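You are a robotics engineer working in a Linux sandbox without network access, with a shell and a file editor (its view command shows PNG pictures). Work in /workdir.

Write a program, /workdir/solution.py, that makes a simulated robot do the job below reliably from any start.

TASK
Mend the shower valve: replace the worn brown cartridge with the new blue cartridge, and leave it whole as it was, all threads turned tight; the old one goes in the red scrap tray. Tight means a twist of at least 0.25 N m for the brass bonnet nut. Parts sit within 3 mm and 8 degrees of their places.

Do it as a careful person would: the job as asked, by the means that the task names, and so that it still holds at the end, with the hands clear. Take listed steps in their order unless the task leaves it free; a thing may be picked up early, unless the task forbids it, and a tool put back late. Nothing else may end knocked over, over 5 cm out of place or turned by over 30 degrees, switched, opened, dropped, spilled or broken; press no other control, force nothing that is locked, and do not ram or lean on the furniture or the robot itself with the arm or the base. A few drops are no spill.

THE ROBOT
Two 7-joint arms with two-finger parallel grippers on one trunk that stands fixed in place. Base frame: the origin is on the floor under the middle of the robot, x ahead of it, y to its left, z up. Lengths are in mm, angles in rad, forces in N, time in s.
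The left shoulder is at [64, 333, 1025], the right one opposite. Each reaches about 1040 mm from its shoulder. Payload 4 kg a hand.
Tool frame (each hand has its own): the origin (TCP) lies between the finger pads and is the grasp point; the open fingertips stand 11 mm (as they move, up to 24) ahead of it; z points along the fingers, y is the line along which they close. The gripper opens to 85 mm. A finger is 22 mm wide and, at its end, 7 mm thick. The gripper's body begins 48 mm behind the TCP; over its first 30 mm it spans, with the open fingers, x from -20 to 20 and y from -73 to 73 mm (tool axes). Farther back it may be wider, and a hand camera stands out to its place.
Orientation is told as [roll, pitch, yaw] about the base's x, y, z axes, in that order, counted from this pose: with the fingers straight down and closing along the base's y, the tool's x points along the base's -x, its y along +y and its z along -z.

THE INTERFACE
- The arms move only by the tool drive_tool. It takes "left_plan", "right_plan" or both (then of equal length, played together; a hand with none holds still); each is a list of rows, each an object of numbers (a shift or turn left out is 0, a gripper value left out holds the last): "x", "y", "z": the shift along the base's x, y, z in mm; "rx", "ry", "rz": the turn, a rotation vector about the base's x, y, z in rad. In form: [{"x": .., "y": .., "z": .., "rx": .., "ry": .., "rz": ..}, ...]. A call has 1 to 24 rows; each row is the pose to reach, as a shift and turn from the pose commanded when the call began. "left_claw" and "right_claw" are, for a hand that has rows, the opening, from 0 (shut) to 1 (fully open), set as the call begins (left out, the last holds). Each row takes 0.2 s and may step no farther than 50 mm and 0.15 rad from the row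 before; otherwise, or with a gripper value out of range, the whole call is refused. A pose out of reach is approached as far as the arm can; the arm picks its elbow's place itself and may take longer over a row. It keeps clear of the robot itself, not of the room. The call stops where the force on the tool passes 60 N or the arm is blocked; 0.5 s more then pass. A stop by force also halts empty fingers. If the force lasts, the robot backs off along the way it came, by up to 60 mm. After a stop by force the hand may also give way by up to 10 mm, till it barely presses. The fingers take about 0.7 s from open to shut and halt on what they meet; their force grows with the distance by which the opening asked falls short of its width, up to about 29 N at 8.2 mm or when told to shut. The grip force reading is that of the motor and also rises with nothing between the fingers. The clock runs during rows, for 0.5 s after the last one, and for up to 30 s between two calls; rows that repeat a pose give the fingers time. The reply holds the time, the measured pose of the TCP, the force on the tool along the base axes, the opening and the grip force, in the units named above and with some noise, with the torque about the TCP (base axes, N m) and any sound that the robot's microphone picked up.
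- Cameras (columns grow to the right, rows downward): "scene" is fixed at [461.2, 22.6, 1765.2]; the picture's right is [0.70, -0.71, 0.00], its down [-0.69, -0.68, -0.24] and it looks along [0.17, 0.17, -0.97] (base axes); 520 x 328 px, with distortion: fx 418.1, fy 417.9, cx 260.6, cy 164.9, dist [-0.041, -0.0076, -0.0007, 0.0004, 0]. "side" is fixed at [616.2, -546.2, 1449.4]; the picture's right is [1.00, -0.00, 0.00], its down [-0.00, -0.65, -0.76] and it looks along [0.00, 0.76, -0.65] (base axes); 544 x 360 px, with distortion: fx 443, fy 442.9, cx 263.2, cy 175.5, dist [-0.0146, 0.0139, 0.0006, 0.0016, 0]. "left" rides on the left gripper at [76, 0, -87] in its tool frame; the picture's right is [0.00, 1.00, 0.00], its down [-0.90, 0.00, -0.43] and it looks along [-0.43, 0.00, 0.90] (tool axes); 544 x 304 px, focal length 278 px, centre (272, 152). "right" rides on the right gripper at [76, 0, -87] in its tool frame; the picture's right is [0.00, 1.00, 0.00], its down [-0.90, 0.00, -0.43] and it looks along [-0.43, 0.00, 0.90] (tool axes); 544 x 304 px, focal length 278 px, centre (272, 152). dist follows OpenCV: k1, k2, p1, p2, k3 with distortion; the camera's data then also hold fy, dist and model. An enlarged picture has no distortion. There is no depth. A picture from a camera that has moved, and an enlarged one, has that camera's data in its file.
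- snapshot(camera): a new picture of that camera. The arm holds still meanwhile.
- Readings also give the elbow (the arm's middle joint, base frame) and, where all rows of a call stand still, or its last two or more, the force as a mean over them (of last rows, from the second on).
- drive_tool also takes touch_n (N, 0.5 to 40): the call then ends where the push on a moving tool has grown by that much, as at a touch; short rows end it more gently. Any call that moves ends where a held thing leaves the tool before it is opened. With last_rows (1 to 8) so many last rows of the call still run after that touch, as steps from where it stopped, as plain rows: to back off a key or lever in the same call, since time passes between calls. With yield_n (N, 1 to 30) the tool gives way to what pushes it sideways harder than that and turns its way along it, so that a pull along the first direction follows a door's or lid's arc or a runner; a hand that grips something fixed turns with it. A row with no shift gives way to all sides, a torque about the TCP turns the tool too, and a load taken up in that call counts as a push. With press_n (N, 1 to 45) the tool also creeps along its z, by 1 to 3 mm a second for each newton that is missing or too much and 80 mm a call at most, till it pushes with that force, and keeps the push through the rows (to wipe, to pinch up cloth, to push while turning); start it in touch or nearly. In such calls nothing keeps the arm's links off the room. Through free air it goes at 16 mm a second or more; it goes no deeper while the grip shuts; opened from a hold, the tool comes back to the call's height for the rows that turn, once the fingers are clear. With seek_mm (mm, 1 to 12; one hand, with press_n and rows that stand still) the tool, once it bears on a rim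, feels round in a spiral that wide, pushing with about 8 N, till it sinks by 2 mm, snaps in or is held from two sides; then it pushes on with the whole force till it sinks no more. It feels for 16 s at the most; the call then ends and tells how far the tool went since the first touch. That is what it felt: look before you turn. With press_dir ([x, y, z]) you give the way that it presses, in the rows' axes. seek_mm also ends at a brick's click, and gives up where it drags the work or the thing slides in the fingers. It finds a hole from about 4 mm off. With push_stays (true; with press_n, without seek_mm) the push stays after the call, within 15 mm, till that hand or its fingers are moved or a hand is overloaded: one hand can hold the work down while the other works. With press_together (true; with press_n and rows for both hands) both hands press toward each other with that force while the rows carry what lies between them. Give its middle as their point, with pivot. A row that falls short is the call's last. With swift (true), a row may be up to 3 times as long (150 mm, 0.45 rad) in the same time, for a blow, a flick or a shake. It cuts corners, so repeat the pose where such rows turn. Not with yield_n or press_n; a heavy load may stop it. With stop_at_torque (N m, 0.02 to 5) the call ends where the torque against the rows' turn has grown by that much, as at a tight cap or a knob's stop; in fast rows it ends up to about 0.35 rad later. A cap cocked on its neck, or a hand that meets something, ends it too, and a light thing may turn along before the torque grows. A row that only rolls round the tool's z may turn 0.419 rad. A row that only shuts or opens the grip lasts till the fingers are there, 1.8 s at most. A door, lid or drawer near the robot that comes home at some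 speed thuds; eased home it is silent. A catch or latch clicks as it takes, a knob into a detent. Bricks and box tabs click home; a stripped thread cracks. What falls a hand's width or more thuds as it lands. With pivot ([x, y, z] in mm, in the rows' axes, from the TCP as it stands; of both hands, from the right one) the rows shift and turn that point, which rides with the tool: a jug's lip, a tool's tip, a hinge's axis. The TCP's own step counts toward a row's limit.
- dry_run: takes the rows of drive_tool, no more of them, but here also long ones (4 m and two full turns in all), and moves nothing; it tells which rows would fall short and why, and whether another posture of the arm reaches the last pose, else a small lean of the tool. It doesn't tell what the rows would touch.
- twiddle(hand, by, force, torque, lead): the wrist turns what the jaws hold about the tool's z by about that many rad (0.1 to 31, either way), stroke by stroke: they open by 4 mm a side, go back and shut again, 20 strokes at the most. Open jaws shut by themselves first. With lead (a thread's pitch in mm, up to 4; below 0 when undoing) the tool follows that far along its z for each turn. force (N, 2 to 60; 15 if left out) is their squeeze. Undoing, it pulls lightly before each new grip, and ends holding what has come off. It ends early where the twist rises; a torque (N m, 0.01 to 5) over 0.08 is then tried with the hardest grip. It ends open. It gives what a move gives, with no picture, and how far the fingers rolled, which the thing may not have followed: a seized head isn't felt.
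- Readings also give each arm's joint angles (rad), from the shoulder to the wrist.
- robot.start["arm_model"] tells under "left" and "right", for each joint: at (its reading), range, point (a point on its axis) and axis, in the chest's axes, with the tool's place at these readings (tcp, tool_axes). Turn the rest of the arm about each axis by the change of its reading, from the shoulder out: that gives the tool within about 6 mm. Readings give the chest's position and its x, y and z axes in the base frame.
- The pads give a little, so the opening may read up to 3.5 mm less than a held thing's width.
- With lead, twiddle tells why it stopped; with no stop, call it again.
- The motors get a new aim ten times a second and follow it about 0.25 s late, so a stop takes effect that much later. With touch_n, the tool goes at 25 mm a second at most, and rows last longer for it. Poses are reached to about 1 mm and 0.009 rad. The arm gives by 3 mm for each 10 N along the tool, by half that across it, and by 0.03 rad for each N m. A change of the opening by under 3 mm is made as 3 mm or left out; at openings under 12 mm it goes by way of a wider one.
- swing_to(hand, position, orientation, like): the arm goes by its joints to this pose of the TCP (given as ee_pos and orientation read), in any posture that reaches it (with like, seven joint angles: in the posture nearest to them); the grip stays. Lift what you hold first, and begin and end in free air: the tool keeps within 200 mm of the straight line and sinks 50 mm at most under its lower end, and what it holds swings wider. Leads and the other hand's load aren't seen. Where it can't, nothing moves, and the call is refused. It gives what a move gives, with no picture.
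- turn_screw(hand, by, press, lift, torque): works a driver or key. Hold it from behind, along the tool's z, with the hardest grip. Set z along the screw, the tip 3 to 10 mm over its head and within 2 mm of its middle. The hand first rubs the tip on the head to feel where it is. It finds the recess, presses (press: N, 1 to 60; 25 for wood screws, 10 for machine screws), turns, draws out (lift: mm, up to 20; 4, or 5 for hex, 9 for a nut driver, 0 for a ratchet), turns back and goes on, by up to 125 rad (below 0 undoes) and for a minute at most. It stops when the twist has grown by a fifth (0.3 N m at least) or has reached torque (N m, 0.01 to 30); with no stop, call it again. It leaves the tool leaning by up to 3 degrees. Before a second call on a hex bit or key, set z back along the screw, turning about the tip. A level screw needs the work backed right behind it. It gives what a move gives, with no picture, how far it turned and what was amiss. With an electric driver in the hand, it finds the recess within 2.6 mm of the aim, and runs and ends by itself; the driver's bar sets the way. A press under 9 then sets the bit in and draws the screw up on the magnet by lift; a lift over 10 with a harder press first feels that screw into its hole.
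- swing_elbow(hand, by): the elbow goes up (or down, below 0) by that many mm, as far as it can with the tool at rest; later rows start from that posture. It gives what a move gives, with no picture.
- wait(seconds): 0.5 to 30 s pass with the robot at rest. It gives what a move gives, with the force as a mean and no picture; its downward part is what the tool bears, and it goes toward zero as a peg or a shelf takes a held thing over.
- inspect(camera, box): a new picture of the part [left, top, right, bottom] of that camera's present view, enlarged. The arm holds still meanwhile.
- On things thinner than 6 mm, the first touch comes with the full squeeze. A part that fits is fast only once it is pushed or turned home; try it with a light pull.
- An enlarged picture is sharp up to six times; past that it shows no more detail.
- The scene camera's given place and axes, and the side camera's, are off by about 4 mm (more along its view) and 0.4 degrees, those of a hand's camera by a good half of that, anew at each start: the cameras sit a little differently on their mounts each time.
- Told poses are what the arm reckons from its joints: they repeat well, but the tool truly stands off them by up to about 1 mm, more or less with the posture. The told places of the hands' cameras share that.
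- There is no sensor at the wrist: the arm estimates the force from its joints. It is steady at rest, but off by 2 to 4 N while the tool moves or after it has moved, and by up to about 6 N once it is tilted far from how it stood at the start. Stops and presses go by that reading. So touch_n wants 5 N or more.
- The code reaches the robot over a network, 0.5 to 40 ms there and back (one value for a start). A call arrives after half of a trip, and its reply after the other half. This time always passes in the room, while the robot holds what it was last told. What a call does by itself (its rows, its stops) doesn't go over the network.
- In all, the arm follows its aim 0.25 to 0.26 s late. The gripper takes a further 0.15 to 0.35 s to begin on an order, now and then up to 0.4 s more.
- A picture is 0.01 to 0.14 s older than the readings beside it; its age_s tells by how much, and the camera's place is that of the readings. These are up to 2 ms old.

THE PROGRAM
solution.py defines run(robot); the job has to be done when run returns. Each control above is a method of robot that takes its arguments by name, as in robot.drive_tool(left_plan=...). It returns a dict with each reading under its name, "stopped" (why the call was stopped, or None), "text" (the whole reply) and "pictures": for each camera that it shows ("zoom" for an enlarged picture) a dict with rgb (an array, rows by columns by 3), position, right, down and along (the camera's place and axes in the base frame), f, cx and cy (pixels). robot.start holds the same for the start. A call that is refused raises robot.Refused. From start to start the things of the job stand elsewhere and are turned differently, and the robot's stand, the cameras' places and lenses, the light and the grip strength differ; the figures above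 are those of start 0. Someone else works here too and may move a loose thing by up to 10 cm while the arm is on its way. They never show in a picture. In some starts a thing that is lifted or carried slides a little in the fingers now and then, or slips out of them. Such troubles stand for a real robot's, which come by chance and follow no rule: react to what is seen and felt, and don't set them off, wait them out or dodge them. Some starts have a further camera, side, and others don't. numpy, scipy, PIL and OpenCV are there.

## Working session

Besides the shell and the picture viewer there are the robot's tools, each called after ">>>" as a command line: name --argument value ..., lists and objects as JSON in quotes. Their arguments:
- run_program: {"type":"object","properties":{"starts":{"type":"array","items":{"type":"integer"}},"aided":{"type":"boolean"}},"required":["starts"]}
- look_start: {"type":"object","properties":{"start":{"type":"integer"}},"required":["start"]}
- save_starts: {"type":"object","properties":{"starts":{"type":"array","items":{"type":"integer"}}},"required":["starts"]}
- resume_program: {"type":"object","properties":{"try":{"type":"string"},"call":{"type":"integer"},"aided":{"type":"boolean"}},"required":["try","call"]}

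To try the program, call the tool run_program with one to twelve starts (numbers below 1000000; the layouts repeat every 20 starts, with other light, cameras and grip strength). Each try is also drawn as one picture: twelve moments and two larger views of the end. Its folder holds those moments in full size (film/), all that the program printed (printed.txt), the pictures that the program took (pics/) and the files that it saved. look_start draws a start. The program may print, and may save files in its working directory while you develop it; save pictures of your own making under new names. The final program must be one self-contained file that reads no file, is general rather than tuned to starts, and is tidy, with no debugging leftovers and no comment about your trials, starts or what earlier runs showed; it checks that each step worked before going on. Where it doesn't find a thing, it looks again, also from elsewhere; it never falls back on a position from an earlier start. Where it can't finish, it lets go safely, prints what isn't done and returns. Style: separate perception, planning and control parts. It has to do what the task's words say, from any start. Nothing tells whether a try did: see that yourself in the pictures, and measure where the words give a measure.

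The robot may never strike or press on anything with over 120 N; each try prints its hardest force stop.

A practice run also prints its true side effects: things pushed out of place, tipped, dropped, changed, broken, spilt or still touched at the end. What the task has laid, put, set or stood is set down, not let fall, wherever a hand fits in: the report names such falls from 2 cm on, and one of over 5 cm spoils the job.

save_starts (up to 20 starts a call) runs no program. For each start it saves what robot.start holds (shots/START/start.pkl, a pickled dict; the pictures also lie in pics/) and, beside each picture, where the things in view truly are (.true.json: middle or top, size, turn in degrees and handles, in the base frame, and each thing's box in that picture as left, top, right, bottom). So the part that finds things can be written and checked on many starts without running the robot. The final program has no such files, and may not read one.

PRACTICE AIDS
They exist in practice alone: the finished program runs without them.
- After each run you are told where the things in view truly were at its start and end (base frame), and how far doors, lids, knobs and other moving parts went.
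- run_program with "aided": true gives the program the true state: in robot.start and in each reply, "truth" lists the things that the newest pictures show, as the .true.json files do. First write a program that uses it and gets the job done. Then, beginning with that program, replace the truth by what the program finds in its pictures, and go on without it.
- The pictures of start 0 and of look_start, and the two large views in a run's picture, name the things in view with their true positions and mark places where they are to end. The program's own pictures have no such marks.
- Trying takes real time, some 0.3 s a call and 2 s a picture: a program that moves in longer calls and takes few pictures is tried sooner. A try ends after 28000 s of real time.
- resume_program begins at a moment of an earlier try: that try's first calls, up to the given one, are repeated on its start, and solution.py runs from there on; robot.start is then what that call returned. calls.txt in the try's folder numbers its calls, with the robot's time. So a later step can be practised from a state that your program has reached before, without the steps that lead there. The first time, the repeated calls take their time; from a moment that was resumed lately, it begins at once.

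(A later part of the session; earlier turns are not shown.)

```bash
cd /workdir && cat src/e_plan.py src/f_control.py
```

```text
from d_bench import *  # dev
# ======================================================================================
# Planning: postures, grips, places and routes
# ======================================================================================

DOWN = pose_of(np.diag([1.0, -1, -1]))  # the fingers down, the camera on the side away from the robot

# The pose is the tool's in the part's frame; backoff is the way from there to just clear of the part.
Grip = namedtuple("Grip", "pose width opening backoff cost")


class Kinematics:
    """The left arm's geometry, with its elbow leant inwards, away from what stands beside the robot."""

    SWIVEL = 0.55

    def __init__(self, model, chest):
        self.angles, self.axes = np.array(model["at"]), unit(np.array(model["axis"]))
        self.points = np.array(model["point"]) + chest
        self.tool = pose_of(np.array(model["tool_axes"]).T, np.array(model["tcp"]) + chest)
        self.shoulder = self.points[1]
        corners = [*self.points[[1, 3, 5]], self.tool[:3, 3]]
        self.upper_arm, self.forearm, self.hand = np.linalg.norm(np.diff(corners, axis=0), axis=1)

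    def elbow_axes(self, wrist):
        """The way from the shoulder to the wrist, and upwards and inwards square to it."""
        outwards = unit(wrist - self.shoulder)
        inwards = unit(np.cross(outwards, Z))
        return outwards, np.cross(inwards, outwards), inwards

    def posture(self, tools):
        """For tool poses: the wrist's place, and the angles of its three joints."""
        pointing = tools[..., :3, 2]
        wrist = tools[..., :3, 3] - self.hand * pointing
        outwards, upwards, inwards = self.elbow_axes(wrist)
        span = np.linalg.norm(wrist - self.shoulder, axis=-1, keepdims=True)
        along = (span ** 2 + self.upper_arm ** 2 - self.forearm ** 2) / (2 * span)
        aside = np.sqrt(np.maximum(self.upper_arm ** 2 - along ** 2, 1))
        upper_arm = along * outwards + aside * (np.cos(self.SWIVEL) * upwards + np.sin(self.SWIVEL) * inwards)
        forearm = unit(wrist - self.shoulder - upper_arm)
        hinge = unit(np.cross(forearm, pointing))
        return (wrist, angle_about(forearm, unit(np.cross(upper_arm, forearm)), hinge),
                angle_between(forearm, pointing), angle_about(pointing, -hinge, tools[..., :3, 1]))

    def twist(self, tools):
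        return self.posture(tools)[3]

    def strain(self, tools):
        """How awkward each tool pose is, also a little higher up; infinite where it is out of reach."""
        strains = []
        for raised in (tools, shift(40 * Z) @ tools):
            wrist, roll, bend, twist = self.posture(raised)
            slack = self.upper_arm + self.forearm - np.linalg.norm(wrist - self.shoulder, axis=-1)
            lean = angle_between(raised[..., :3, 2], -Z)
            possible = ((slack > 12) & (slack < 460) & (wrist[..., 0] > self.shoulder[0] + 100) & (lean < 1.15)
                        & (np.abs(roll) < 2.4) & (bend > 0.35) & (bend < 1.92) & (np.abs(twist) < 2.55))
            strain = (1.2 * lean + 0.06 * twist ** 2 + (np.maximum(50 - slack, 0) / 30) ** 2
                      + 4 * np.maximum(bend - 1.7, 0))
            strains.append(np.where(possible, strain, np.inf))
        return np.maximum(*strains)

    def forward(self, angles):
        """The tool's pose, the joints' points and the Jacobian (m and rad) at these joint angles."""
        moved, points, axes = np.eye(4), [], []
        for point, axis, change in zip(self.points, self.axes, angles - self.angles):
            points.append(apply(moved, point))
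            axes.append(moved[:3, :3] @ axis)
            moved = moved @ turn(axis * change, point)
        tool = moved @ self.tool
        return tool, points, np.hstack([np.cross(axes, tool[:3, 3] - points) / 1000, axes]).T

    def swivel(self, angles):
        points = self.forward(angles)[1]
        _, upwards, inwards = self.elbow_axes(points[5])
        return np.arctan2((points[3] - self.shoulder) @ inwards, (points[3] - self.shoulder) @ upwards)

    def with_elbow_in(self, angles):
        """Joint angles for the same tool pose with the elbow leant inwards."""
        wanted = self.forward(angles)[0]
        for _ in range(80):
            tool, _, jacobian = self.forward(angles)
            idle = np.linalg.svd(jacobian)[2][-1]
            gain = (self.swivel(angles + 1e-3 * idle) - self.swivel(angles)) / 1e-3
            drift = np.r_[(wanted - tool)[:3, 3] / 1000, turn_between(tool, wanted)]
            angles = (angles + np.linalg.pinv(jacobian) @ drift
                      + idle * np.clip((self.SWIVEL - self.swivel(angles)) / gain, -0.05, 0.05))
        return angles


@functools.lru_cache(maxsize=None)
def grips_of(part):
    """All grips in which the hand touches the part with its pads alone."""
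    grips = []
    for hold in part.holds:
        width, opening = round(hold.width), round(min(hold.width + 22, FULL_OPENING))
        for axis, pitch, depth in itertools.product(hold.axes, round_about(24), hold.depths):
            pointing = apply(turn(axis * pitch), -Z if abs(axis[2]) < 0.5 else Y)
            tips = hold.centre + pointing * depth
            pose = pose_of(np.column_stack([np.cross(axis, pointing), axis, pointing]),
                           tips - pointing * fingertips_ahead(width))
            backoff = ((tips - part.shape.points) @ pointing).max() + 12
            moments = [(width + 3, 0, 0.3), (opening, 0, 2), (opening, backoff / 2, 2)]
            if all(part.shape.distance(apply(pose @ shift(-back * Z), finger_shape(gap).cloud)).min() > least
                   for gap, back, least in moments):
                grips.append(Grip(pose, width, opening, backoff, hold.cost + 0.05 * (hold.depths[0] - depth)))
    return grips


def survey_poses(valve_place):
    """Two tool poses from which the camera sees all the table round the valve."""
    return [shift(valve_place + offset) @ turn(-Y * pitch) @ DOWN
            for offset, pitch in (((-60, -70, 310), 0.45), ((-40, 100, 330), 0.2))]


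class Planner:
    """Choices are lists of (pose, cost)."""

    def __init__(self, kinematics, bench, mount):
        self.kinematics, self.bench, self.mount = kinematics, bench, mount

    def costs(self, part, grips, poses):
        """For each grip and each pose of the part: how hard it is to hold it there."""
        tools = np.array(poses)[None] @ np.array([grip.pose for grip in grips])[:, None]
        costs, heights = self.kinematics.strain(tools), self.bench.heights(part)
        for width, opening in {(grip.width, grip.opening) for grip in grips}:
            chosen = np.isfinite(costs) & np.array([grip.width == width for grip in grips])[:, None]
            if chosen.any():
                shut = finger_shape(width).cloud
                cloud = np.concatenate([shut[np.abs(shut[:, 1]) > width / 2 + 3], hand_cloud(opening)])
                gaps = self.bench.clearance(heights, cloud, tools[chosen])
                costs[chosen] += np.where(gaps > 1, 0.2 * np.maximum(3 - gaps, 0), np.inf)
        return costs

    def takings(self, part, shunned):
        """The grips of a part and their costs where it lies; those that failed before cost more."""
        grips = grips_of(part)
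        extra = [grip.cost + sum(np.allclose(grip.pose[:3, :3], other.pose[:3, :3]) for other in shunned)
                 for grip in grips]
        return grips, self.costs(part, grips, [part.pose])[:, 0] + extra

    def grip_for(self, part, choices, shunned):
        """The best grip to bring a part straight to one of the choices, or None."""
        grips, taking = self.takings(part, shunned)
        order = np.argsort(taking)[:100]
        poses, extra = zip(*choices)
        totals = taking[order] + (self.costs(part, [grips[index] for index in order], poses) + extra).min(1)
        return grips[order[totals.argmin()]] if np.isfinite(totals.min()) else None

    def detour_for(self, part, shunned):
        """A grip and choices on the table that bring a part nearer to standing upright, or None."""
        attitudes = [(attitude, 0) for attitude in part.attitudes()]
        if not part.is_keyed:
            attitudes += [(turn(axis * 0.4), 1) for axis in (X, -X, Y)]
        choices = self.spots(part, attitudes, count=2, room=50)
        if not choices:
            return None
        poses, extra = (np.array(column) for column in zip(*choices))
        grips, taking = self.takings(part, shunned)
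        holding = self.costs(part, grips, poses)
        regrips = holding + np.array([grip.cost for grip in grips])[:, None] + 4
        rest = np.where(tilt_of(poses) < 0.5, extra, np.inf)
        for _ in range(2):
            rest = np.minimum(rest, extra + (regrips + (holding + rest).min(1, keepdims=True)).min(0))
        totals = taking + (holding + rest).min(1)
        return (grips[totals.argmin()], list(zip(poses, rest))) if np.isfinite(totals.min()) else None

    def placing(self, part, grip, choices):
        """The best of the choices for a part that is in this grip, or None."""
        if not choices:
            return None
        poses, extra = zip(*choices)
        totals = self.costs(part, [grip], poses)[0] + extra
        return poses[totals.argmin()] if np.isfinite(totals.min()) else None

    def seats(self, part):
        yaws = round_about(12) if part.is_round else [0]
        return [(self.bench.seat_of(part) @ turn(Z * yaw), 0.8 * (yaw != 0)) for yaw in yaws]

    def tray_spots(self, part):
        attitudes = [(np.eye(4), 0)] + [(attitude, 1) for attitude in part.attitudes()[1:]]
        spots = [(attitude, cost + np.hypot(x, y) / 40, apply(self.bench.tray, (x, y, TRAY_FLOOR)))
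                 for attitude, cost in attitudes for x, y in grid(steps(24, 24), steps(16, 16)) if not cost or x == y == 0]
        return [(part.laid(turn(Z * yaw) @ attitude, place), cost)
                for attitude, cost, place in spots for yaw in round_about(12)]

    def spots(self, part, attitudes=((np.eye(4), 0),), count=3, room=35):
        """Free places on the table: near the valve, with room for the fingers, away from the edge."""
        bench, radius = self.bench, part.shape.radius
        free = bench.table & (bench.heights(part) < bench.level + 1)
        to_things, to_edge = (ndimage.distance_transform_edt(mask) * bench.CELL - radius for mask in (free, bench.table))
        tools = np.tile(DOWN, (*free.shape, 1, 1))
        tools[..., :3, 3] = bench.points(bench.level + 40)
        costs = (np.linalg.norm(bench.places - bench.valve[:2, 3], axis=2) / 150 + np.maximum(room - to_things, 0) / 15
                 + np.maximum(70 - to_edge, 0) / 50 + np.where(to_things > 6, self.kinematics.strain(tools), np.inf))
        choices, least = [], costs.min()
        for _ in range(count):
            cell = np.unravel_index(costs.argmin(), costs.shape)
            if np.isfinite(costs[cell]):
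                place = np.r_[bench.places[cell], bench.level]
                choices += [(part.laid(turn(Z * yaw) @ attitude, place), costs[cell] - least + cost)
                            for attitude, cost in attitudes for yaw in round_about(12)]
                costs[np.linalg.norm(bench.places - place[:2], axis=2) < 70] = np.inf
        return choices

    def looks(self, point, count, start, distance=180, margin=25):
        """Tool poses that show a point to the camera from sides that differ."""
        sideways = unit(np.cross(point - self.kinematics.shoulder, Z))
        options = list(itertools.product((0, 0.25, 0.5, 0.75), round_about(12), (0, 35, 70, 120)))
        tools = np.array([shift(point) @ turn(sideways * lean) @ turn(Z * yaw) @ DOWN
                          @ shift(-apply(self.mount, (distance + further) * Z)) for lean, yaw, further in options])
        gaps = self.bench.clearance(self.bench.heights(widen=12), hand_cloud(FULL_OPENING), tools)
        costs = np.where(gaps > margin, 0.5 * self.kinematics.strain(tools) + np.array(options)[:, 2] / 100, np.inf)
        sights, twists = unit((tools @ self.mount)[:, :3, 3] - point), self.kinematics.twist(tools)
        chosen, novelty, twist = [], np.full(len(tools), 0.7), self.kinematics.twist(start)
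        while len(chosen) < count and np.isfinite(costs.min()):
            best = np.argmin(costs + 0.1 * np.abs(twists - twist) - 3 * novelty)
            chosen.append(tools[best])
            novelty, twist = np.minimum(novelty, angle_between(sights, sights[best])), twists[best]
        return chosen[:1] + sorted(chosen[1:], key=self.kinematics.twist)

    def route(self, start, end, cloud, margin, pace):
        """Poses from start to end that keep a cloud in the tool frame clear of all below it."""
        poses = self.line(self.kinematics, start, end, pace)
        gaps = self.bench.clearance(self.bench.heights(widen=15), cloud, poses)
        poses[:, 2, 3] = np.maximum(poses[:, 2, 3], ndimage.maximum_filter1d(poses[:, 2, 3] + margin - gaps, 3))
        return [*poses, end]

    @staticmethod
    def line(kinematics, start, end, pace):
        """Poses on the straight line, which turn the wrist the way that keeps it within its range."""
        twists = kinematics.twist(np.array([start, end]))
        plain = [pose @ turn(-Z * twist) for pose, twist in zip((start, end), twists)]
        angle = np.linalg.norm(turn_between(*plain)) + np.ptp(twists)
        count = 2 + int(max(np.linalg.norm((end - start)[:3, 3]) / pace, angle / 0.13))
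        return np.array([between(*plain, share) @ turn(Z * np.interp(share, (0, 1), twists))
                         for share in np.linspace(0, 1, count)])
from e_plan import *  # dev
# ======================================================================================
# Control: the arm and its camera
# ======================================================================================


class Mishap(Exception):
    """A step went wrong, and may be tried again."""


class Slip(Mishap):
    """The part left the fingers."""


class Unfinished(Exception):
    """The job cannot go on."""


class Arm:
    ROWS_PER_CALL = 20

    def __init__(self, robot, hand):
        self.robot, self.hand, self.reply = robot, hand, robot.start

    def read(self, name):
        return np.array(self.reply[f"{self.hand}_{name}"], float)

    @property
    def pose(self):
        axes = Rotation.from_euler("xyz", self.read("orientation")).as_matrix() @ np.diag([-1, 1, -1])
        return pose_of(axes, self.read("ee_pos"))

    @property
    def opening(self):
        return float(self.read("grip_width"))

    def call(self, control, **arguments):
        """Runs a control and gives why it stopped, if it did."""
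        self.reply = getattr(self.robot, control)(**arguments)
        stopped = self.reply["stopped"]
        if stopped and "left the tool" in stopped:
            raise Slip("the part slipped out of the fingers")
        return stopped

    def drive(self, rows, opening=None, **options):
        """Rows are shifts and turns, six numbers each, from the pose last commanded."""
        options[f"{self.hand}_plan"] = [dict(zip(("x", "y", "z", "rx", "ry", "rz"), map(float, row))) for row in rows]
        if opening is not None:
            options[f"{self.hand}_claw"] = opening / FULL_OPENING
        return self.call("drive_tool", **options)

    def follow(self, poses, pace=40, **options):
        """Goes through the poses at so many mm a row at most, and comes to rest."""
        path = [self.pose]
        for pose in poses:
            last = path[-1]
            length = max(np.linalg.norm((pose - last)[:3, 3]) / pace, np.linalg.norm(turn_between(last, pose)) / 0.135)
            count = int(np.ceil(length - 0.05))
            path += [between(last, pose, (index + 1) / count) for index in range(count)]
        path = path[1:] + [poses[-1]]
        for first in range(0, len(path), self.ROWS_PER_CALL):
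            base = path[first - 1] if first else self.pose
            rows = [np.r_[(pose - base)[:3, 3], turn_between(base, pose)] for pose in path[first:][:self.ROWS_PER_CALL]]
            stopped = self.drive(rows, **options)
            if stopped:
                return stopped
        return None

    def nudge(self, vector, pace=5, **options):
        """Shifts the commanded pose, so that a load on the tool stays as it is."""
        return self.follow([shift(vector) @ self.pose], pace, **options)

    def roll(self, angle, rise=0.0, **options):
        """Turns the tool, pointing down, about the vertical."""
        shares = np.linspace(0, 1, 2 + int(abs(angle) / 0.3))[1:]
        return self.drive([np.r_[share * rise * Z, share * angle * Z] for share in shares], **options)

    def set_opening(self, opening):
        self.drive([np.zeros(6)], opening)

    def swing(self, like):
        """Takes the posture nearest to these joint angles, for the same tool pose."""
        try:
            self.call("swing_to", hand=self.hand, position=self.read("ee_pos").tolist(),
                      orientation=self.read("orientation").tolist(), like=like.tolist())
        except self.robot.Refused:
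            print("The arm keeps its posture.")


class Camera:
    """The camera on an arm's hand."""

    def __init__(self, arm):
        self.arm, self.first = arm, arm.robot.start["pictures"][arm.hand]
        self.mount = inverse(arm.pose) @ camera_pose(self.first)
        self.error = np.eye(4)

    def tool_of(self, view):
        return view.told @ inverse(self.mount)

    def view_of(self, picture, screens):
        view = View(picture, self.error, screens)
        view.screens.append((finger_shape(round(self.arm.opening) + 1), self.tool_of(view)))
        return view

    def wide(self, screens=()):
        return self.view_of(self.arm.robot.snapshot(camera=self.arm.hand)["pictures"][self.arm.hand], screens)

    def close(self, point, radius, screens=()):
        """An enlarged view of what lies within a radius of a point."""
        local = apply(inverse(self.arm.pose @ self.mount @ self.error), point)
        size, scale = np.array(self.first["rgb"].shape[1::-1]), self.first["f"] / max(local[2], 30)
        half = size / 2 * np.clip(2 * radius * scale / size[1], 1 / 6, 1)
        centre = np.clip((self.first["cx"], self.first["cy"]) + local[:2] * scale, half, size - half)
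        box = np.r_[centre - half, centre + half].astype(int).tolist()
        return self.view_of(self.arm.robot.inspect(camera=self.arm.hand, box=box)["pictures"]["zoom"], screens)
```

```bash
cd /workdir && cat src/g_job.py; cat dev/wrap.py; cat build.py
```

```text
from f_control import *  # dev
# ======================================================================================
# The job
# ======================================================================================

TIGHTENING_TORQUE = 0.45
ATTEMPTS = 8


class Lookout:
    """Takes the camera to where it sees things, and keeps the bench up to date."""

    def __init__(self, arm, kinematics, parts):
        self.arm, self.kinematics, self.camera = arm, kinematics, Camera(arm)
        self.bench = self.planner = self.views = None
        self.parts = parts

    def travel(self, pose, opening=FULL_OPENING):
        """Moves the empty hand."""
        start = self.arm.pose
        if self.bench is None or self.bench.ground is None:
            poses = list(Planner.line(self.kinematics, start, pose, 35))
        else:
            poses = self.planner.route(start, pose, hand_cloud(FULL_OPENING), margin=25, pace=35)
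        stopped = self.arm.follow(poses, opening=opening)
        if stopped:
            raise Mishap(f"the hand was stopped on its way: {stopped}")

    def lean_elbow(self):
        angles = self.arm.read("joint angles")
        if abs(self.kinematics.swivel(angles) - Kinematics.SWIVEL) > 0.25:
            self.arm.swing(self.kinematics.with_elbow_in(angles))

    def overview(self, place):
        views = []
        for pose in survey_poses(place):
            self.travel(pose)
            views.append(self.camera.wide())
        self.lean_elbow()
        return views

    def find_valve(self):
        """Finds the valve, and calibrates the camera on it."""
        in_reach = self.kinematics.shoulder + (480, -170, -215)
        self.arm.follow([pose_of(self.arm.pose[:3, :3], in_reach + (-100, 50, 300))])
        self.arm.follow([turn(Z * self.arm.read("joint angles")[6] * share, self.arm.pose[:3, 3]) @ self.arm.pose
                         for share in (0.5, 1)])
        self.lean_elbow()
        for offset in ((0, 0, 0), (-60, 30, 0), (100, 0, 0), (0, -250, 0)):
            score, place = locate_valve(self.overview(in_reach + offset), in_reach + offset)
            if score > 0.4 and self.measure_valve(place):
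                return
        raise Unfinished("the valve was not found")

    def measure_valve(self, place):
        handle, plate, sleeve = outer = self.parts[:3]
        view = self.camera.close(place + handle.seat * Z, 85)
        self.bench = Bench(upright(place, lever_yaw(view, place + handle.seat * Z)), self.parts)
        self.planner = Planner(self.kinematics, self.bench, self.camera.mount)
        for part in outer:
            part.pose = self.bench.seat_of(part)
        self.survey()
        views = self.views_of(place + 55 * Z, 55, count=5)
        sizes = [(5, 5, 5, 0.01, 0.01, 0.05), (5, 5, 5, 0, 0, 0), (5, 5, 5, 0, 0, 0)]
        error, poses = calibrate(views, [(part.shape, part.pose, freedom_along(np.eye(4), size))
                                         for part, size in zip(outer, sizes)])
        if min(rate(views, part.shape, pose) for part, pose in zip(outer[:2], poses)) < 0.45:
            self.bench = None
            return False
        self.camera.error = error
        flange = (poses[1][:3, 3] - plate.seat * Z + poses[2][:3, 3] - sleeve.seat * Z) / 2
        self.bench.valve = upright(flange, yaw_of(poses[0]))
        for part in self.parts[:5]:
            part.pose = self.bench.seat_of(part)
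        return True

    def survey(self):
        self.views = self.overview(self.bench.valve[:3, 3])
        self.bench.find_tray(self.views)
        self.bench.map_table(self.views)

    def views_of(self, point, radius, count=2, screens=(), **options):
        views = []
        for pose in self.planner.looks(point, count, self.arm.pose, **options):
            self.travel(pose)
            views.append(self.camera.close(point, radius, screens))
        return views

    def examine(self, part, guess):
        """Looks for a part about where it is thought to be. Gives whether it is there."""
        part.pose = guess
        views = self.views_of(part.middle, part.shape.radius + 12, screens=self.bench.things(part))
        score, pose = fit_near(views, part, guess) if views else (0, None)
        part.pose = pose if score > part.least_score else None
        return part.pose is not None

    def find(self, part, earlier_views):
        """Searches the table for a part."""
        for _ in range(2):
            for lead in self.bench.leads(part, self.views, earlier_views):
                views = self.views_of(lead, 80, screens=self.bench.things(part), distance=230, margin=70)
                for fit, place in ((fit_lying, np.r_[lead[:2], self.bench.level]), (fit_tumbled, lead + 15 * Z)):
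                    score, pose = fit(views, part, place) if views else (0, None)
                    if score > part.least_score and self.examine(part, pose):
                        self.bench.map_table(self.views)
                        return
            self.survey()
        raise Unfinished(f"the {part.name} was not found")


class Fitter:
    """Moves the parts. While one is in the hand, its pose on the bench is None."""

    def __init__(self, arm, lookout, nut):
        self.arm, self.lookout, self.nut = arm, lookout, nut
        self.camera, self.bench, self.planner = lookout.camera, lookout.bench, lookout.planner
        self.grip = self.held = None

    # ---- Where parts are to go: for each place, the choices and whether the part is there

    def on_table(self, part):
        return tilt_of(part.pose) < 0.1 and abs(part.pose[2, 3] - self.bench.level) < 5

    def in_tray(self, part):
        if self.bench.tray is None:
            return False
        points = apply(inverse(self.bench.tray) @ part.pose, part.shape.points)
        return np.all(np.abs(points.mean(0)[:2]) < (48, 38)) and points[:, 2].min() < TRAY_FLOOR + 5

    def on_seat(self, part):
        miss = inverse(self.bench.seat_of(part)) @ part.pose
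        return (np.hypot(*miss[:2, 3]) < 2 and abs(miss[2, 3]) < 1.6 and tilt_of(miss) < 0.08
                and (part.is_round or abs(yaw_of(miss)) < (0.2 if part.is_keyed else 0.11)))

    def park(self, part):
        self.move(part, self.planner.spots, self.on_table)

    def scrap(self, part):
        self.move(part, self.tray_spots, self.in_tray)

    def mount(self, part):
        self.move(part, self.planner.seats, self.on_seat)

    def tray_spots(self, part):
        if self.bench.tray is None:
            raise Mishap("the tray was not seen")
        return self.planner.tray_spots(part)

    def move(self, part, choices_for, is_there):
        """Moves a part till the camera shows it where it is to be."""
        shunned, earlier_views = [], None
        for _ in range(ATTEMPTS):
            try:
                self.lookout.survey()
                if part.pose is None:
                    self.lookout.find(part, earlier_views or self.lookout.views)
                earlier_views = self.lookout.views
                if not is_there(part):
                    self.transfer(part, choices_for, shunned)
            except Mishap as mishap:
                print(f"With the {part.name}: {mishap}.")
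                self.recover(part)
            if part.pose is not None and is_there(part):
                return
        raise Unfinished(f"the {part.name} could not be brought to its place")

    def transfer(self, part, choices_for, shunned):
        choices = self.take(part, choices_for, shunned)
        self.lift(part)
        target = self.planner.placing(part, self.grip._replace(pose=inverse(self.held)), choices)
        if target is None:
            raise Mishap("it lies too awkwardly in the hand")
        self.carry(part, target)
        if self.bench.is_on_axis(target):
            self.insert(part, target)
        else:
            self.set_down(part, target)
        left_at = self.release()
        if part is self.nut and self.bench.is_on_axis(target):
            self.tighten()
            left_at = target
        self.lookout.examine(part, levelled(left_at) if tilt_of(left_at) < 0.5 else left_at)

    def recover(self, part):
        """Frees the hand safely after a mishap, and looks for the part."""
        guess = part.pose
        if self.held is not None:
            guess = self.put_aside(part) if self.is_holding() else self.arm.pose @ self.held
            if self.held is not None and self.bench.is_on_axis(guess):
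                guess = pose_of(guess[:3, :3], self.bench.seat_of(part)[:3, 3])
            self.held = None
        self.arm.set_opening(min(self.arm.opening + 14, FULL_OPENING))
        self.arm.nudge(-45 * self.arm.pose[:3, 2], touch_n=20)
        if guess is not None:
            self.lookout.examine(part, guess)

    def put_aside(self, part):
        """Sets the held part down on the table as it hangs, and gives its pose there."""
        try:
            self.raise_clear(part)
            attitude = pose_of((self.arm.pose @ self.held)[:3, :3])
            target = self.planner.placing(part, self.grip._replace(pose=inverse(self.held)),
                                          self.planner.spots(part, [(attitude, 0)]))
            if target is not None:
                self.carry(part, target)
            self.lower_to_touch(200)
        except Mishap as mishap:
            print(f"With the {part.name}: {mishap}.")
        return self.release()

    # ---- Taking

    def take(self, part, choices_for, shunned):
        """Grips a part, and gives the choices of where to bring it in that grip."""
        for _ in range(5):
            choices = choices_for(part)
            grip = self.planner.grip_for(part, choices, shunned) if choices else None
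            if grip is None:
                grip, choices = self.planner.detour_for(part, shunned) or (None, None)
            if grip is None:
                raise Mishap("the hand finds no way to it")
            self.lookout.travel(part.pose @ grip.pose @ shift(-grip.backoff * Z), grip.opening)
            if self.lies_still(part):
                break
        shunned.append(grip)
        self.grip, wanted = grip, part.pose @ grip.pose
        if part is self.nut and self.bench.is_on_axis(part.pose):
            self.unscrew()
            return choices
        if self.arm.follow([wanted @ shift(-grip.backoff * Z), wanted], pace=8, touch_n=10):
            raise Mishap("the fingers met something on their way")
        self.arm.set_opening(0)
        if not self.is_holding():
            raise Mishap("the fingers did not close on it as they should")
        self.held, part.pose = inverse(grip.pose), None
        return choices

    def lies_still(self, part):
        """Looks at a part again from over it. Gives whether it is where it was last seen."""
        score, pose = fit_slid(self.camera.close(part.middle, part.shape.radius + 15, self.bench.things(part)), part)
        if score < part.least_score - 0.05:
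            part.pose = None
            raise Mishap("it is no longer where it was")
        moved = np.abs(apply(pose, part.shape.points) - apply(part.pose, part.shape.points)).max()
        part.pose = pose
        return moved < 2.5

    def is_holding(self):
        return -4.5 < self.arm.opening - self.grip.width < 3.5

    def check_hold(self, part):
        """Measures how the part lies in the hand."""
        if not self.is_holding():
            raise Slip("it is no longer between the fingers")
        view = self.camera.close(apply(self.arm.pose @ self.held, part.shape.middle), part.shape.radius + 8)
        score, held = fit_held(view, part, self.camera.tool_of(view), self.held)
        if score < part.least_score - 0.1:
            raise Mishap("the camera does not show how it lies in the hand")
        self.held = held

    # ---- Carrying

    def gap_below(self, part, pose):
        return self.bench.clearance(self.bench.heights(), part.solid, [pose])[0]

    def raise_clear(self, part):
        """Draws the held part straight up till it is clear of all under it. Gives whether it had to."""
        missing = 14 - self.gap_below(part, self.arm.pose @ self.held)
        if missing > 4 and self.arm.nudge(missing * Z):
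            raise Mishap("it does not come free")
        return missing > 4

    def lift(self, part):
        while self.raise_clear(part):
            self.check_hold(part)

    def carry(self, part, target):
        """Brings the held part to just over where it is to go."""
        above = shift((14 - min(self.gap_below(part, target), 0)) * Z) @ target
        cloud = np.concatenate([hand_cloud(self.grip.width), apply(self.held, part.solid)])
        stopped = self.arm.follow(self.planner.route(self.arm.pose, above @ inverse(self.held), cloud, 14, 25), 25)
        if stopped:
            raise Mishap(f"the hand was stopped on its way: {stopped}")
        self.check_hold(part)

    # ---- Setting down and fitting

    def foot(self):
        return (self.arm.pose @ self.held)[:3, 3]

    def lower_to_touch(self, depth, force=6):
        """Lowers the hand by so much at most, slowly at the end. Gives whether it touched."""
        touched = depth > 14 and self.arm.nudge((12 - depth) * Z, touch_n=force)
        return bool(touched or self.arm.nudge(-min(depth, 12) * Z, pace=2, touch_n=force))

    def set_down(self, part, target):
        if self.bench.tray is not None and np.hypot(*(target - self.bench.tray)[:2, 3]) < 60:
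            before = self.bench.tray
            if self.bench.find_tray([self.camera.wide()]) and np.hypot(*(before - self.bench.tray)[:2, 3]) > 12:
                target = shift((self.bench.tray - before)[:3, 3]) @ target
                self.carry(part, target)
        self.arm.follow([shift(10 * Z) @ target @ inverse(self.held)], pace=8, touch_n=8)
        if not self.lower_to_touch(18) or abs(self.foot()[2] - target[2, 3]) > 6:
            raise Mishap("it did not come to rest where it should")

    def insert(self, part, target):
        home = target[2, 3] + (THREAD_LENGTH if part is self.nut else 0)
        for _ in range(3):
            self.line_up(part, target)
            if self.slide_home(part, home):
                return
            self.lift(part)
        raise Mishap("it does not go onto the valve")

    def line_up(self, part, target):
        """Brings the part's foot over the valve's axis. The arm heeds small shifts best while it moves."""
        self.arm.follow([shift((self.foot()[2] - target[2, 3]) * Z) @ target @ inverse(self.held)])
        for gap in (10, 8, 6, 4.5, 3, 2):
            miss = np.r_[target[:2, 3], self.bench.valve[2, 3] + part.entry + gap] - self.foot()
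            if self.arm.nudge(miss, touch_n=8):
                return

    def slide_home(self, part, home):
        """Lowers the part to its seat, feeling for the way where it sticks. Gives whether it got there."""
        def is_home():
            self.lower_to_touch(self.foot()[2] - home + 4)
            is_inside = self.foot()[2] < self.bench.valve[2, 3] + part.entry - 3
            if part.push and is_inside:
                self.arm.nudge((home - self.foot()[2] - part.push / 3) * Z, pace=3, touch_n=part.push)
            return self.foot()[2] < home + 1.5

        if is_home():
            return True
        self.arm.nudge(2 * Z)
        self.arm.drive([np.zeros(6)] * 4, press_n=12, press_dir=[0, 0, -1], seek_mm=3)
        for swing in (0, 0.07, -0.14, 0.21, -0.28):
            if swing:
                self.arm.nudge(3 * Z)
                self.arm.follow([turn(Z * swing, self.foot()) @ self.arm.pose], stop_at_torque=0.2)
            if is_home():
                return True
        return False

    def release(self):
        """Opens the hand, backs off and gives the pose in which the part was left."""
        pose, self.held = self.arm.pose @ self.held, None
        self.arm.set_opening(self.grip.opening)
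        self.arm.nudge(-self.grip.backoff * self.arm.pose[:3, 2], pace=10)
        return pose

    # ---- The bonnet nut

    def around_nut(self):
        """Brings the open fingers round the nut, with the wrist in the middle of its range."""
        height = self.nut.seat + THREAD_LENGTH + 5 + fingertips_ahead(self.grip.width)
        poses = [self.bench.valve @ upright(height * Z, yaw) @ DOWN for yaw in round_about(12)]
        pose = min(poses, key=lambda option: abs(self.lookout.kinematics.twist(option)))
        if self.arm.pose[2, 3] > pose[2, 3] + 15:
            self.lookout.travel(shift(35 * Z) @ pose, self.grip.opening)
        if self.arm.follow([pose], pace=8, opening=self.grip.opening, touch_n=10):
            raise Mishap("the fingers met something on their way")
        return pose

    def unscrew(self):
        """Undoes the nut by half turns, with a light pull after each, and ends holding it."""
        middle = self.around_nut()
        for stroke in range(24):
            if stroke == 12:
                self.arm.follow([middle])
                self.arm.call("twiddle", hand=self.arm.hand, by=-3, lead=-THREAD_PITCH, force=60)
            start = turn(-Z * np.pi / 2, middle[:3, 3]) @ middle
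            self.arm.follow([middle, start], opening=self.grip.opening)
            self.arm.set_opening(0)
            if not self.is_holding():
                raise Mishap("the fingers did not close on it as they should")
            height = self.arm.pose[2, 3]
            self.arm.roll(np.pi, rise=THREAD_PITCH / 2 + 1.5, stop_at_torque=1.5)
            self.arm.nudge(4 * Z, pace=2)
            if self.arm.pose[2, 3] - height > 4.5:
                loose = self.bench.seat_of(self.nut) @ shift(THREAD_LENGTH * Z)
                self.held, self.nut.pose = inverse(middle) @ loose, None
                return
            self.arm.nudge(-5.5 * Z)
            self.arm.set_opening(self.grip.opening)
        raise Unfinished("the bonnet nut does not come off")

    def tighten(self):
        """Screws the nut down till the twist has risen to the tightening torque."""
        for _ in range(8):
            self.around_nut()
            stopped = self.arm.call("twiddle", hand=self.arm.hand, by=8, lead=THREAD_PITCH, force=30,
                                    torque=TIGHTENING_TORQUE)
            if stopped and "rose to the torque" in stopped:
                self.arm.set_opening(self.grip.opening)
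                self.arm.nudge(40 * Z, pace=10)
                return
        raise Mishap("it does not turn tight")


def run(robot):
    arm, idle_arm = Arm(robot, "left"), Arm(robot, "right")
    kinematics = Kinematics(robot.start["arm_model"]["left"], np.array(robot.start["chest position"]))
    handle, plate, sleeve, nut, old, new = parts = make_parts()
    lookout = Lookout(arm, kinematics, parts)
    tasks = [(f"take off the {part.name}", Fitter.park, part) for part in (handle, plate, sleeve, nut)]
    tasks += [("put the old cartridge in the tray", Fitter.scrap, old)]
    tasks += [(f"fit the {part.name}", Fitter.mount, part) for part in (new, nut, sleeve, plate, handle)]
    try:
        idle_arm.follow([pose_of(idle_arm.pose[:3, :3], kinematics.shoulder * (1, -1, 1) + (240, -70, 125))])
        lookout.find_valve()
        fitter = Fitter(arm, lookout, nut)
        while tasks:
            _, action, part = tasks[0]
            action(fitter, part)
            tasks.pop(0)
        lookout.survey()
        print("The valve is mended.")
    except (Mishap, Unfinished, robot.Refused) as trouble:
        print(f"Stopped: {trouble}. Not done: {'; '.join(task[0] for task in tasks)}.")
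# ---- development wrapper: logging only
import pickle, time, traceback, os
_LOG=open('log.txt','a'); _S=dict(n=0,pic=0,depth=0,truth={},clock=0)
def log(*a):
    _LOG.write(' '.join(map(str,a))+'\n'); _LOG.flush()
_print=print
def print(*a): _print(*a); log('PRINT',*a)
def r1(a,n=1): return '['+' '.join(f'{x:.{n}f}' for x in np.ravel(a))+']'
_NAMES={'handle':'lever','trim plate':'round','sleeve':'chrome','bonnet nut':'brass','old cartridge':'worn','new cartridge':'new blue'}
def _tr(part):
    for n,t in _S['truth'].items():
        if n.startswith(_NAMES[part.name]): return t
def _cmp(part,pose):
    t=_tr(part)
    if pose is None: return 'None'
    s=f'{r1(pose[:3,3])} yaw {np.degrees(yaw_of(pose)):.1f} tilt {np.degrees(tilt_of(pose)):.1f}'
    if t: s+=f" | err {r1(apply(pose,part.shape.middle)-t['centre'])} yaw {np.degrees(wrap(yaw_of(pose)-np.radians(t['yaw']-90))):.0f} T.tilt {t['tilt']}"
    return s
class Spy:
    def __init__(s,r): s.r=r; s.start=r.start; s.Refused=r.Refused
    def __getattr__(s,name):
        def f(**k):
            res=getattr(s.r,name)(**k); _S['n']+=1
            t=res.get('truth')
            if t: _S['truth'].update({x['name']:x for x in (t if isinstance(t,list) else t.get('things',[])) if 'centre' in x})
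            if 'left_ee_pos' in res:
                _S['clock']=res['clock']; o={a:b for a,b in k.items() if not a.endswith('plan') and a not in('hand','like','position','orientation')}
                pl=k.get('left_plan'); last=r1([pl[-1].get(c,0) for c in('x','y','z')])+f'x{len(pl)}' if pl else name
                log(f"      c{_S['n']} t{res['clock']:.0f}",last,' '.join(f'{a.replace("left_","")}={b:.2g}' if isinstance(b,float) else f'{a}={b}' for a,b in o.items()),'->',r1(res['left_ee_pos']),r1(res['left_orientation'],2),'F',r1(res['left_force'],0),'T',res['left_ft_torque'][2],'w',res['left_grip_width'],res['left_grip_force'],'q',r1(res['left_joint angles']),(res['stopped'] or '')[:150],
                    *[l[:200] for l in res['text'].split('\n') if any(w in l.lower() for w in('sound','heard','short of','fell short','rolled'))])
            return res
        return f
def _wrap(owner,name,after):
    g=getattr(owner,name) if owner else globals()[name]
    def f(*a,**k):
        t=time.process_time(); res=g(*a,**k); after(res,time.process_time()-t,*a,**k); return res
    setattr(owner,name,f) if owner else globals().__setitem__(name,f)
def _enter(owner,name):
    g=getattr(owner,name)
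    def f(self,*a,**k):
        log(f"> {name} c{_S['n']} t{_S['clock']:.0f}",*[x.name for x in a if isinstance(x,Part)]); return g(self,*a,**k)
    setattr(owner,name,f)
def _saw(v,dt,cam,pic,screens):
    _S['pic']+=1; v.tag=_S['pic']
    d={k:x for k,x in pic.items() if k!='rgb'}; d.update(jpg=cv2.imencode('.png',np.ascontiguousarray(pic['rgb'][:,:,::-1]))[1],error=cam.error,tool=cam.tool_of(v),opening=cam.arm.opening,truth=list(_S['truth'].values()),screens=[([n for n,x in globals().items() if x is s][0],p) for s,p in v.screens[:-1]])
    pickle.dump(d,open(f'v{v.tag:03d}.pkl','wb'))
_wrap(Camera,'view_of',_saw)
def _fit(name):
    def after(res,dt,views,part,*a):
        vs=views if isinstance(views,list) else [views]; pose=a[0]@res[1] if name=='fit_held' else res[1]
        pickle.dump((name,[v.tag for v in vs],part.name,a,part.pose,pose),open(f'f{vs[-1].tag:03d}{name[3:]}.pkl','wb'))
        log(f'  = {name} {part.name} v{[v.tag for v in vs]} s{res[0]:.2f}',_cmp(part,pose),*(['| held',r1(res[1][:3,3]),'d',r1((res[1]-a[1])[:3,3]),r1(np.degrees(turn_between(a[1],res[1])))] if name=='fit_held' else []),f'{dt:.1f}s')
    _wrap(None,name,after)
for _n in('fit_near','fit_slid','fit_held','fit_lying','fit_tumbled'): _fit(_n)
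_wrap(None,'locate_valve',lambda res,dt,*a:log('  = valve',round(res[0],2),r1(res[1])))
_wrap(None,'calibrate',lambda res,dt,vs,th:log('  = calib',r1(res[0][:3,3]),r1(np.degrees(turn_between(np.eye(4),res[0])),2),*[r1(p[:3,3])+f'{rate(vs,t[0],p):.2f}' for p,t in zip(res[1],th)],f'{np.degrees(yaw_of(res[1][0])):.1f}'))
_wrap(Bench,'find_tray',lambda res,dt,b,vs:log('    tray',res,b.tray is not None and r1(b.tray[:2,3],0),[v.tag for v in vs]))
_wrap(Bench,'leads',lambda res,dt,*a:log('  = leads',*[r1(x,0) for x in res]))
def _g(g): return 'None' if g is None else f'w{g.width} z{r1(g.pose[:3,2],2)} y{r1(g.pose[:3,1],2)} at{r1(g.pose[:3,3],0)} cost{g.cost:.1f}'
_wrap(Planner,'grip_for',lambda res,dt,*a:log('  = grip',_g(res),f'{dt:.1f}s'))
_wrap(Planner,'detour_for',lambda res,dt,*a:log('  = detour',_g(res and res[0]),f'{dt:.1f}s'))
_wrap(Planner,'placing',lambda res,dt,*a:log('  = placing',res is not None and (r1(res[:3,3],0),round(np.degrees(yaw_of(res))),round(np.degrees(tilt_of(res))))))
_wrap(Fitter,'line_up',lambda res,dt,f,part,target:log('  = lined',r1(f.foot()-target[:3,3],2),f'tilt {np.degrees(tilt_of(f.arm.pose@f.held)):.1f}'))
_wrap(Fitter,'slide_home',lambda res,dt,f,part,home:log('  = home',res,f'{f.foot()[2]-home:.1f}',r1(f.arm.read('force'),0)))
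for _n in('move','recover','put_aside','unscrew','tighten','insert','set_down','carry','lift'): _enter(Fitter,_n)
_enter(Lookout,'find')
_run=run
def run(robot):
    try: _run(Spy(robot))
    except Exception: log(traceback.format_exc()); _print('CRASH',traceback.format_exc()[-300:])
    log('END',_S['n'],_S['clock'])
import sys,glob
s=''
for f in sorted(glob.glob('/workdir/src/[a-z]_*.py')):
    t=''.join(l for l in open(f) if not l.rstrip().endswith('# dev'))
    s+=('\n\n' if s else '')+t.strip('\n')+'\n'
for x in sys.argv[1:]: s+='\n\n'+open(f'/workdir/dev/{x}.py').read()
open('/workdir/solution.py','w').write(s); print(len(s.split('\n')),'lines; long:',[i+1 for i,l in enumerate(s.split('# ---- development')[0].split('\n')) if len(l)>120])
```

View /workdir/start0/pics/000_side.png

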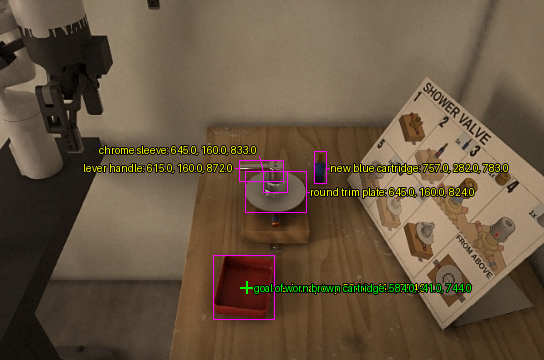

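```bash
cd /workdir && ls runs/021_start17 | head -20; grep -v '^      c' runs/021_start17/log.txt | cut -c1-200 | head -70; cat dev/base.py dev/t_plan.py
```

```text
calls.txt
f013_slid.pkl
f014_held.pkl
f015_held.pkl
f017_near.pkl
f020_slid.pkl
f021_held.pkl
f022_held.pkl
f024_near.pkl
f027_slid.pkl
f028_held.pkl
f029_held.pkl
film
film.png
log.txt
pics
printed.txt
solution.py
v001.pkl
v002.pkl
  = valve 0.56 [598.2 110.5 808.8]
    tray True [535 -100] [4, 5]
  = calib [-1.1 1.6 -1.5] [-0.21 0.13 -0.07] [594.5 110.0 857.7]0.66 [594.3 110.0 814.1]0.69 [594.3 110.0 809.6]0.70 -179.7
> move c25 t47 handle
    tray True [532 -100] [11, 12]
  = grip w32 z[0.00 0.00 -1.00] y[0.00 1.00 0.00] at[0 0 26] cost0.0 0.5s
  = fit_slid handle v[13] s0.78 [592.8 109.8 855.8] yaw -179.6 tilt 0.0 | err [-1.2 -0.4 -1.1] yaw 0 T.tilt 2 0.4s
> lift c34 t65 handle
  = fit_held handle v[14] s0.77 [593.8 110.3 895.2] yaw 180.0 tilt 0.4 | err [-0.3 0.2 1.1] yaw -0 T.tilt 2 | held [3.1 0.8 24.8] d [3.1 0.8 -1.6] [-0.1 0.2 0.6] 0.6s
  = placing ('[551 302 740]', -150, 0)
> carry c36 t68 handle
  = fit_held handle v[15] s0.79 [550.0 303.2 755.1] yaw -150.7 tilt 0.9 | err [-0.5 0.8 0.7] yaw -1 T.tilt 1 | held [4.1 0.6 24.4] d [1.0 -0.1 -0.4] [0.3 0.9 0.5] 0.6s
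> set_down c38 t72 handle
  = fit_near handle v[16, 17] s0.78 [548.4 302.5 739.9] yaw -148.9 tilt 0.2 | err [-0.5 0.5 -0.1] yaw 0 T.tilt 0 0.8s
> move c47 t83 trim plate
    tray True [532 -100] [18, 19]
  = grip w56 z[0.00 0.00 -1.00] y[0.00 1.00 0.00] at[0 0 28] cost0.0 0.3s
  = fit_slid trim plate v[20] s0.82 [594.2 109.9 813.8] yaw -179.7 tilt 0.0 | err [-0.8 -0.1 -0.3] yaw 0 T.tilt 0 0.2s
> lift c56 t100 trim plate
  = fit_held trim plate v[21] s0.80 [593.9 110.6 893.6] yaw -179.4 tilt 0.1 | err [-1.1 0.6 0.4] yaw 1 T.tilt 0 | held [1.5 0.6 28.8] d [1.5 0.6 0.8] [-0.1 -0.1 -0.0] 0.8s
  = placing ('[700 356 740]', -150, 0)
> carry c58 t104 trim plate
  = fit_held trim plate v[22] s0.86 [698.2 357.0 753.4] yaw -150.0 tilt 0.2 | err [-0.8 -0.0 0.2] yaw 1 T.tilt 0 | held [1.5 0.7 28.8] d [0.1 0.0 0.0] [0.1 -0.0 0.0] 0.8s
> set_down c60 t109 trim plate
  = fit_near trim plate v[23, 24] s0.91 [698.0 357.1 740.2] yaw -150.0 tilt 0.1 | err [-1.0 0.1 0.1] yaw -0 T.tilt 0 0.5s
> move c69 t121 sleeve
    tray True [532 -100] [25, 26]
  = grip w49 z[0.00 0.00 -1.00] y[0.00 1.00 0.00] at[0 0 34] cost0.0 0.3s
  = fit_slid sleeve v[27] s0.75 [594.1 110.5 809.8] yaw -179.7 tilt 0.0 | err [-0.9 -0.5 -0.2] yaw 0 T.tilt 0 0.2s
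> lift c78 t138 sleeve
  = fit_held sleeve v[28] s0.75 [594.1 111.5 893.7] yaw 180.0 tilt 1.0 | err [-0.9 0.1 -0.3] yaw -0 T.tilt 1 | held [2.6 0.5 34.2] d [2.6 0.5 0.3] [0.7 0.3 -0.0] 0.6s
  = placing ('[499 380 740]', -120, 0)
> carry c80 t142 sleeve
PRINT With the sleeve: the hand was stopped on its way: stopped in row 2 (left hand): the force on the tool passed its limit at 69 N (the readings are from after the stop); the commanded pose is now t
> recover c84 t156 sleeve
> put_aside c84 t156 sleeve
  = placing ('[499 381 740]', -125, 1)
> carry c85 t158 sleeve
  = fit_held sleeve v[29] s0.40 [497.0 380.4 759.1] yaw -125.3 tilt 8.9 | err [-1.9 -2.6 -3.2] yaw -0 T.tilt 0 | held [2.3 0.6 28.9] d [-0.3 0.1 -5.3] [-0.2 8.5 0.0] 0.6s
PRINT Stopped: the hand was stopped on its way: stopped in row 18 (left hand): the arm was blocked (upper arm on something outside); the commanded pose is now the measured one. Not done: take off the 
END 96 180.3
import sys,time; sys.path.insert(0,'/workdir/src')
from data import *
from c_perception import *
np.set_printoptions(precision=2,suppress=True,linewidth=160)
cal=pickle.load(open('/workdir/dev/cal0.pkl','rb'))
S6=(0,4,7,15,17,18)
def tool(p):
    r=p['reading']; return pose_of(Rot.from_euler('xyz',r['left_orientation']).as_matrix()@R0,r['left_ee_pos'])
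def view(s,n,screens=(),c=True):
    p=load(s,n); return View(p,motion(cal[s]) if c else np.eye(4),[(finger_shape(round(p['reading']['left_grip_width'])+1),tool(p))]+list(screens))
NAME=dict(handle='lever',plate='round',sleeve='chrome',nut='brass',new='new blue',old='worn')
def true_pose(p,k):
    t=tr(p,NAME[k]); a=np.radians(t['yaw']-90); off=dict(handle=29.5,new=1.7,old=1.7).get(k,0)
    return upright([t['centre'][0]-off*np.cos(a),t['centre'][1]-off*np.sin(a),t['foot_top_z'][0]],a)
def draw(v,items,sc=1.5,gam=.7,crop=None):
    im=cv2.resize(((v.rgb[:,:,::-1]/255.)**gam*255).astype(np.uint8),None,fx=sc,fy=sc,interpolation=cv2.INTER_CUBIC)
    for sh,T in items:
        for u in (v.project(apply(T,v.outline(sh,T)[0]))+.5)*sc-.5: cv2.circle(im,tuple(np.round(u*8).astype(int)),8,(0,255,0),-1,cv2.LINE_AA,3)
    if crop: w=im.shape[1]; im=im[:,int(w*(.5-crop/2)):int(w*(.5+crop/2))]
    return im
def tile(ims,cols,out='/workdir/tmp/s.jpg'):
    ims=[i if i.ndim==3 else np.dstack([i]*3) for i in ims]
    H=max(i.shape[0] for i in ims);W=max(i.shape[1] for i in ims); S=np.zeros((-(-len(ims)//cols)*H,cols*W,3),np.uint8)
    for k,i in enumerate(ims): S[k//cols*H:k//cols*H+i.shape[0],k%cols*W:k%cols*W+i.shape[1]]=i
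    cv2.imwrite(out,S,[1,90])
from base import *
from g_job import *
for s in (0,4,15):
    st=pickle.load(open(f'/workdir/shots/{s}/start.pkl','rb')); k=Kinematics(st['arm_model']['left'],np.array(st['chest position']))
    class R: start=st
    cam=Camera(Arm(R,'left'))
    p0=load(s,'whole0'); V=true_pose(p0,'sleeve')[:3,3]; parts=make_parts(); b=Bench(upright(V,np.pi),parts); P=Planner(k,b,cam.mount)
    for n in('whole0','whole1','whole2','whole4'):
        p=load(s,n); print(np.array(k.posture(tool(p))[1:]),p['reading']['left_joint angles'][4:],round(k.swivel(np.array(p['reading']['left_joint angles'])),2))
    print('survey',k.strain(np.array(survey_poses(V))))
    for p in parts[:5]: p.pose=b.seat_of(p)
    parts[5].pose=true_pose(load(s,'survey0'),'new')
    vs=[view(s,n) for n in('survey0','survey1')]; b.find_tray(vs); b.map_table(vs)
    print('looks',[(np.degrees(angle_between(t[:3,2],-Z)).round(),k.twist(t).round(1),(t[:3,3]-V).round()) for t in P.looks(V+55*Z,5,survey_poses(V)[1])] if s==0 else '')
    for p,ch in [(p,P.spots) for p in parts[:4]]+[(parts[4],P.tray_spots)]+[(p,P.seats) for p in (parts[5],*parts[3::-1])]:
        t=time.time(); c=ch(p); g=P.grip_for(p,c,[])
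        if g is None: print(p.name,'NO GRIP',np.isfinite(P.takings(p,[])[1]).sum()); continue
        T=P.placing(p,g,c); print(f'{p.name:14s}',len(grips_of(p)),'lean',np.degrees(angle_between(g.pose[:3,2],-Z)).round(),'tcp',g.pose[:3,3],'tw',k.twist(np.array([p.pose@g.pose,T@g.pose])),'to',(T[:3,3]-V).round(),np.degrees(yaw_of(T)).round(),round(time.time()-t,1)); p.pose=T
```

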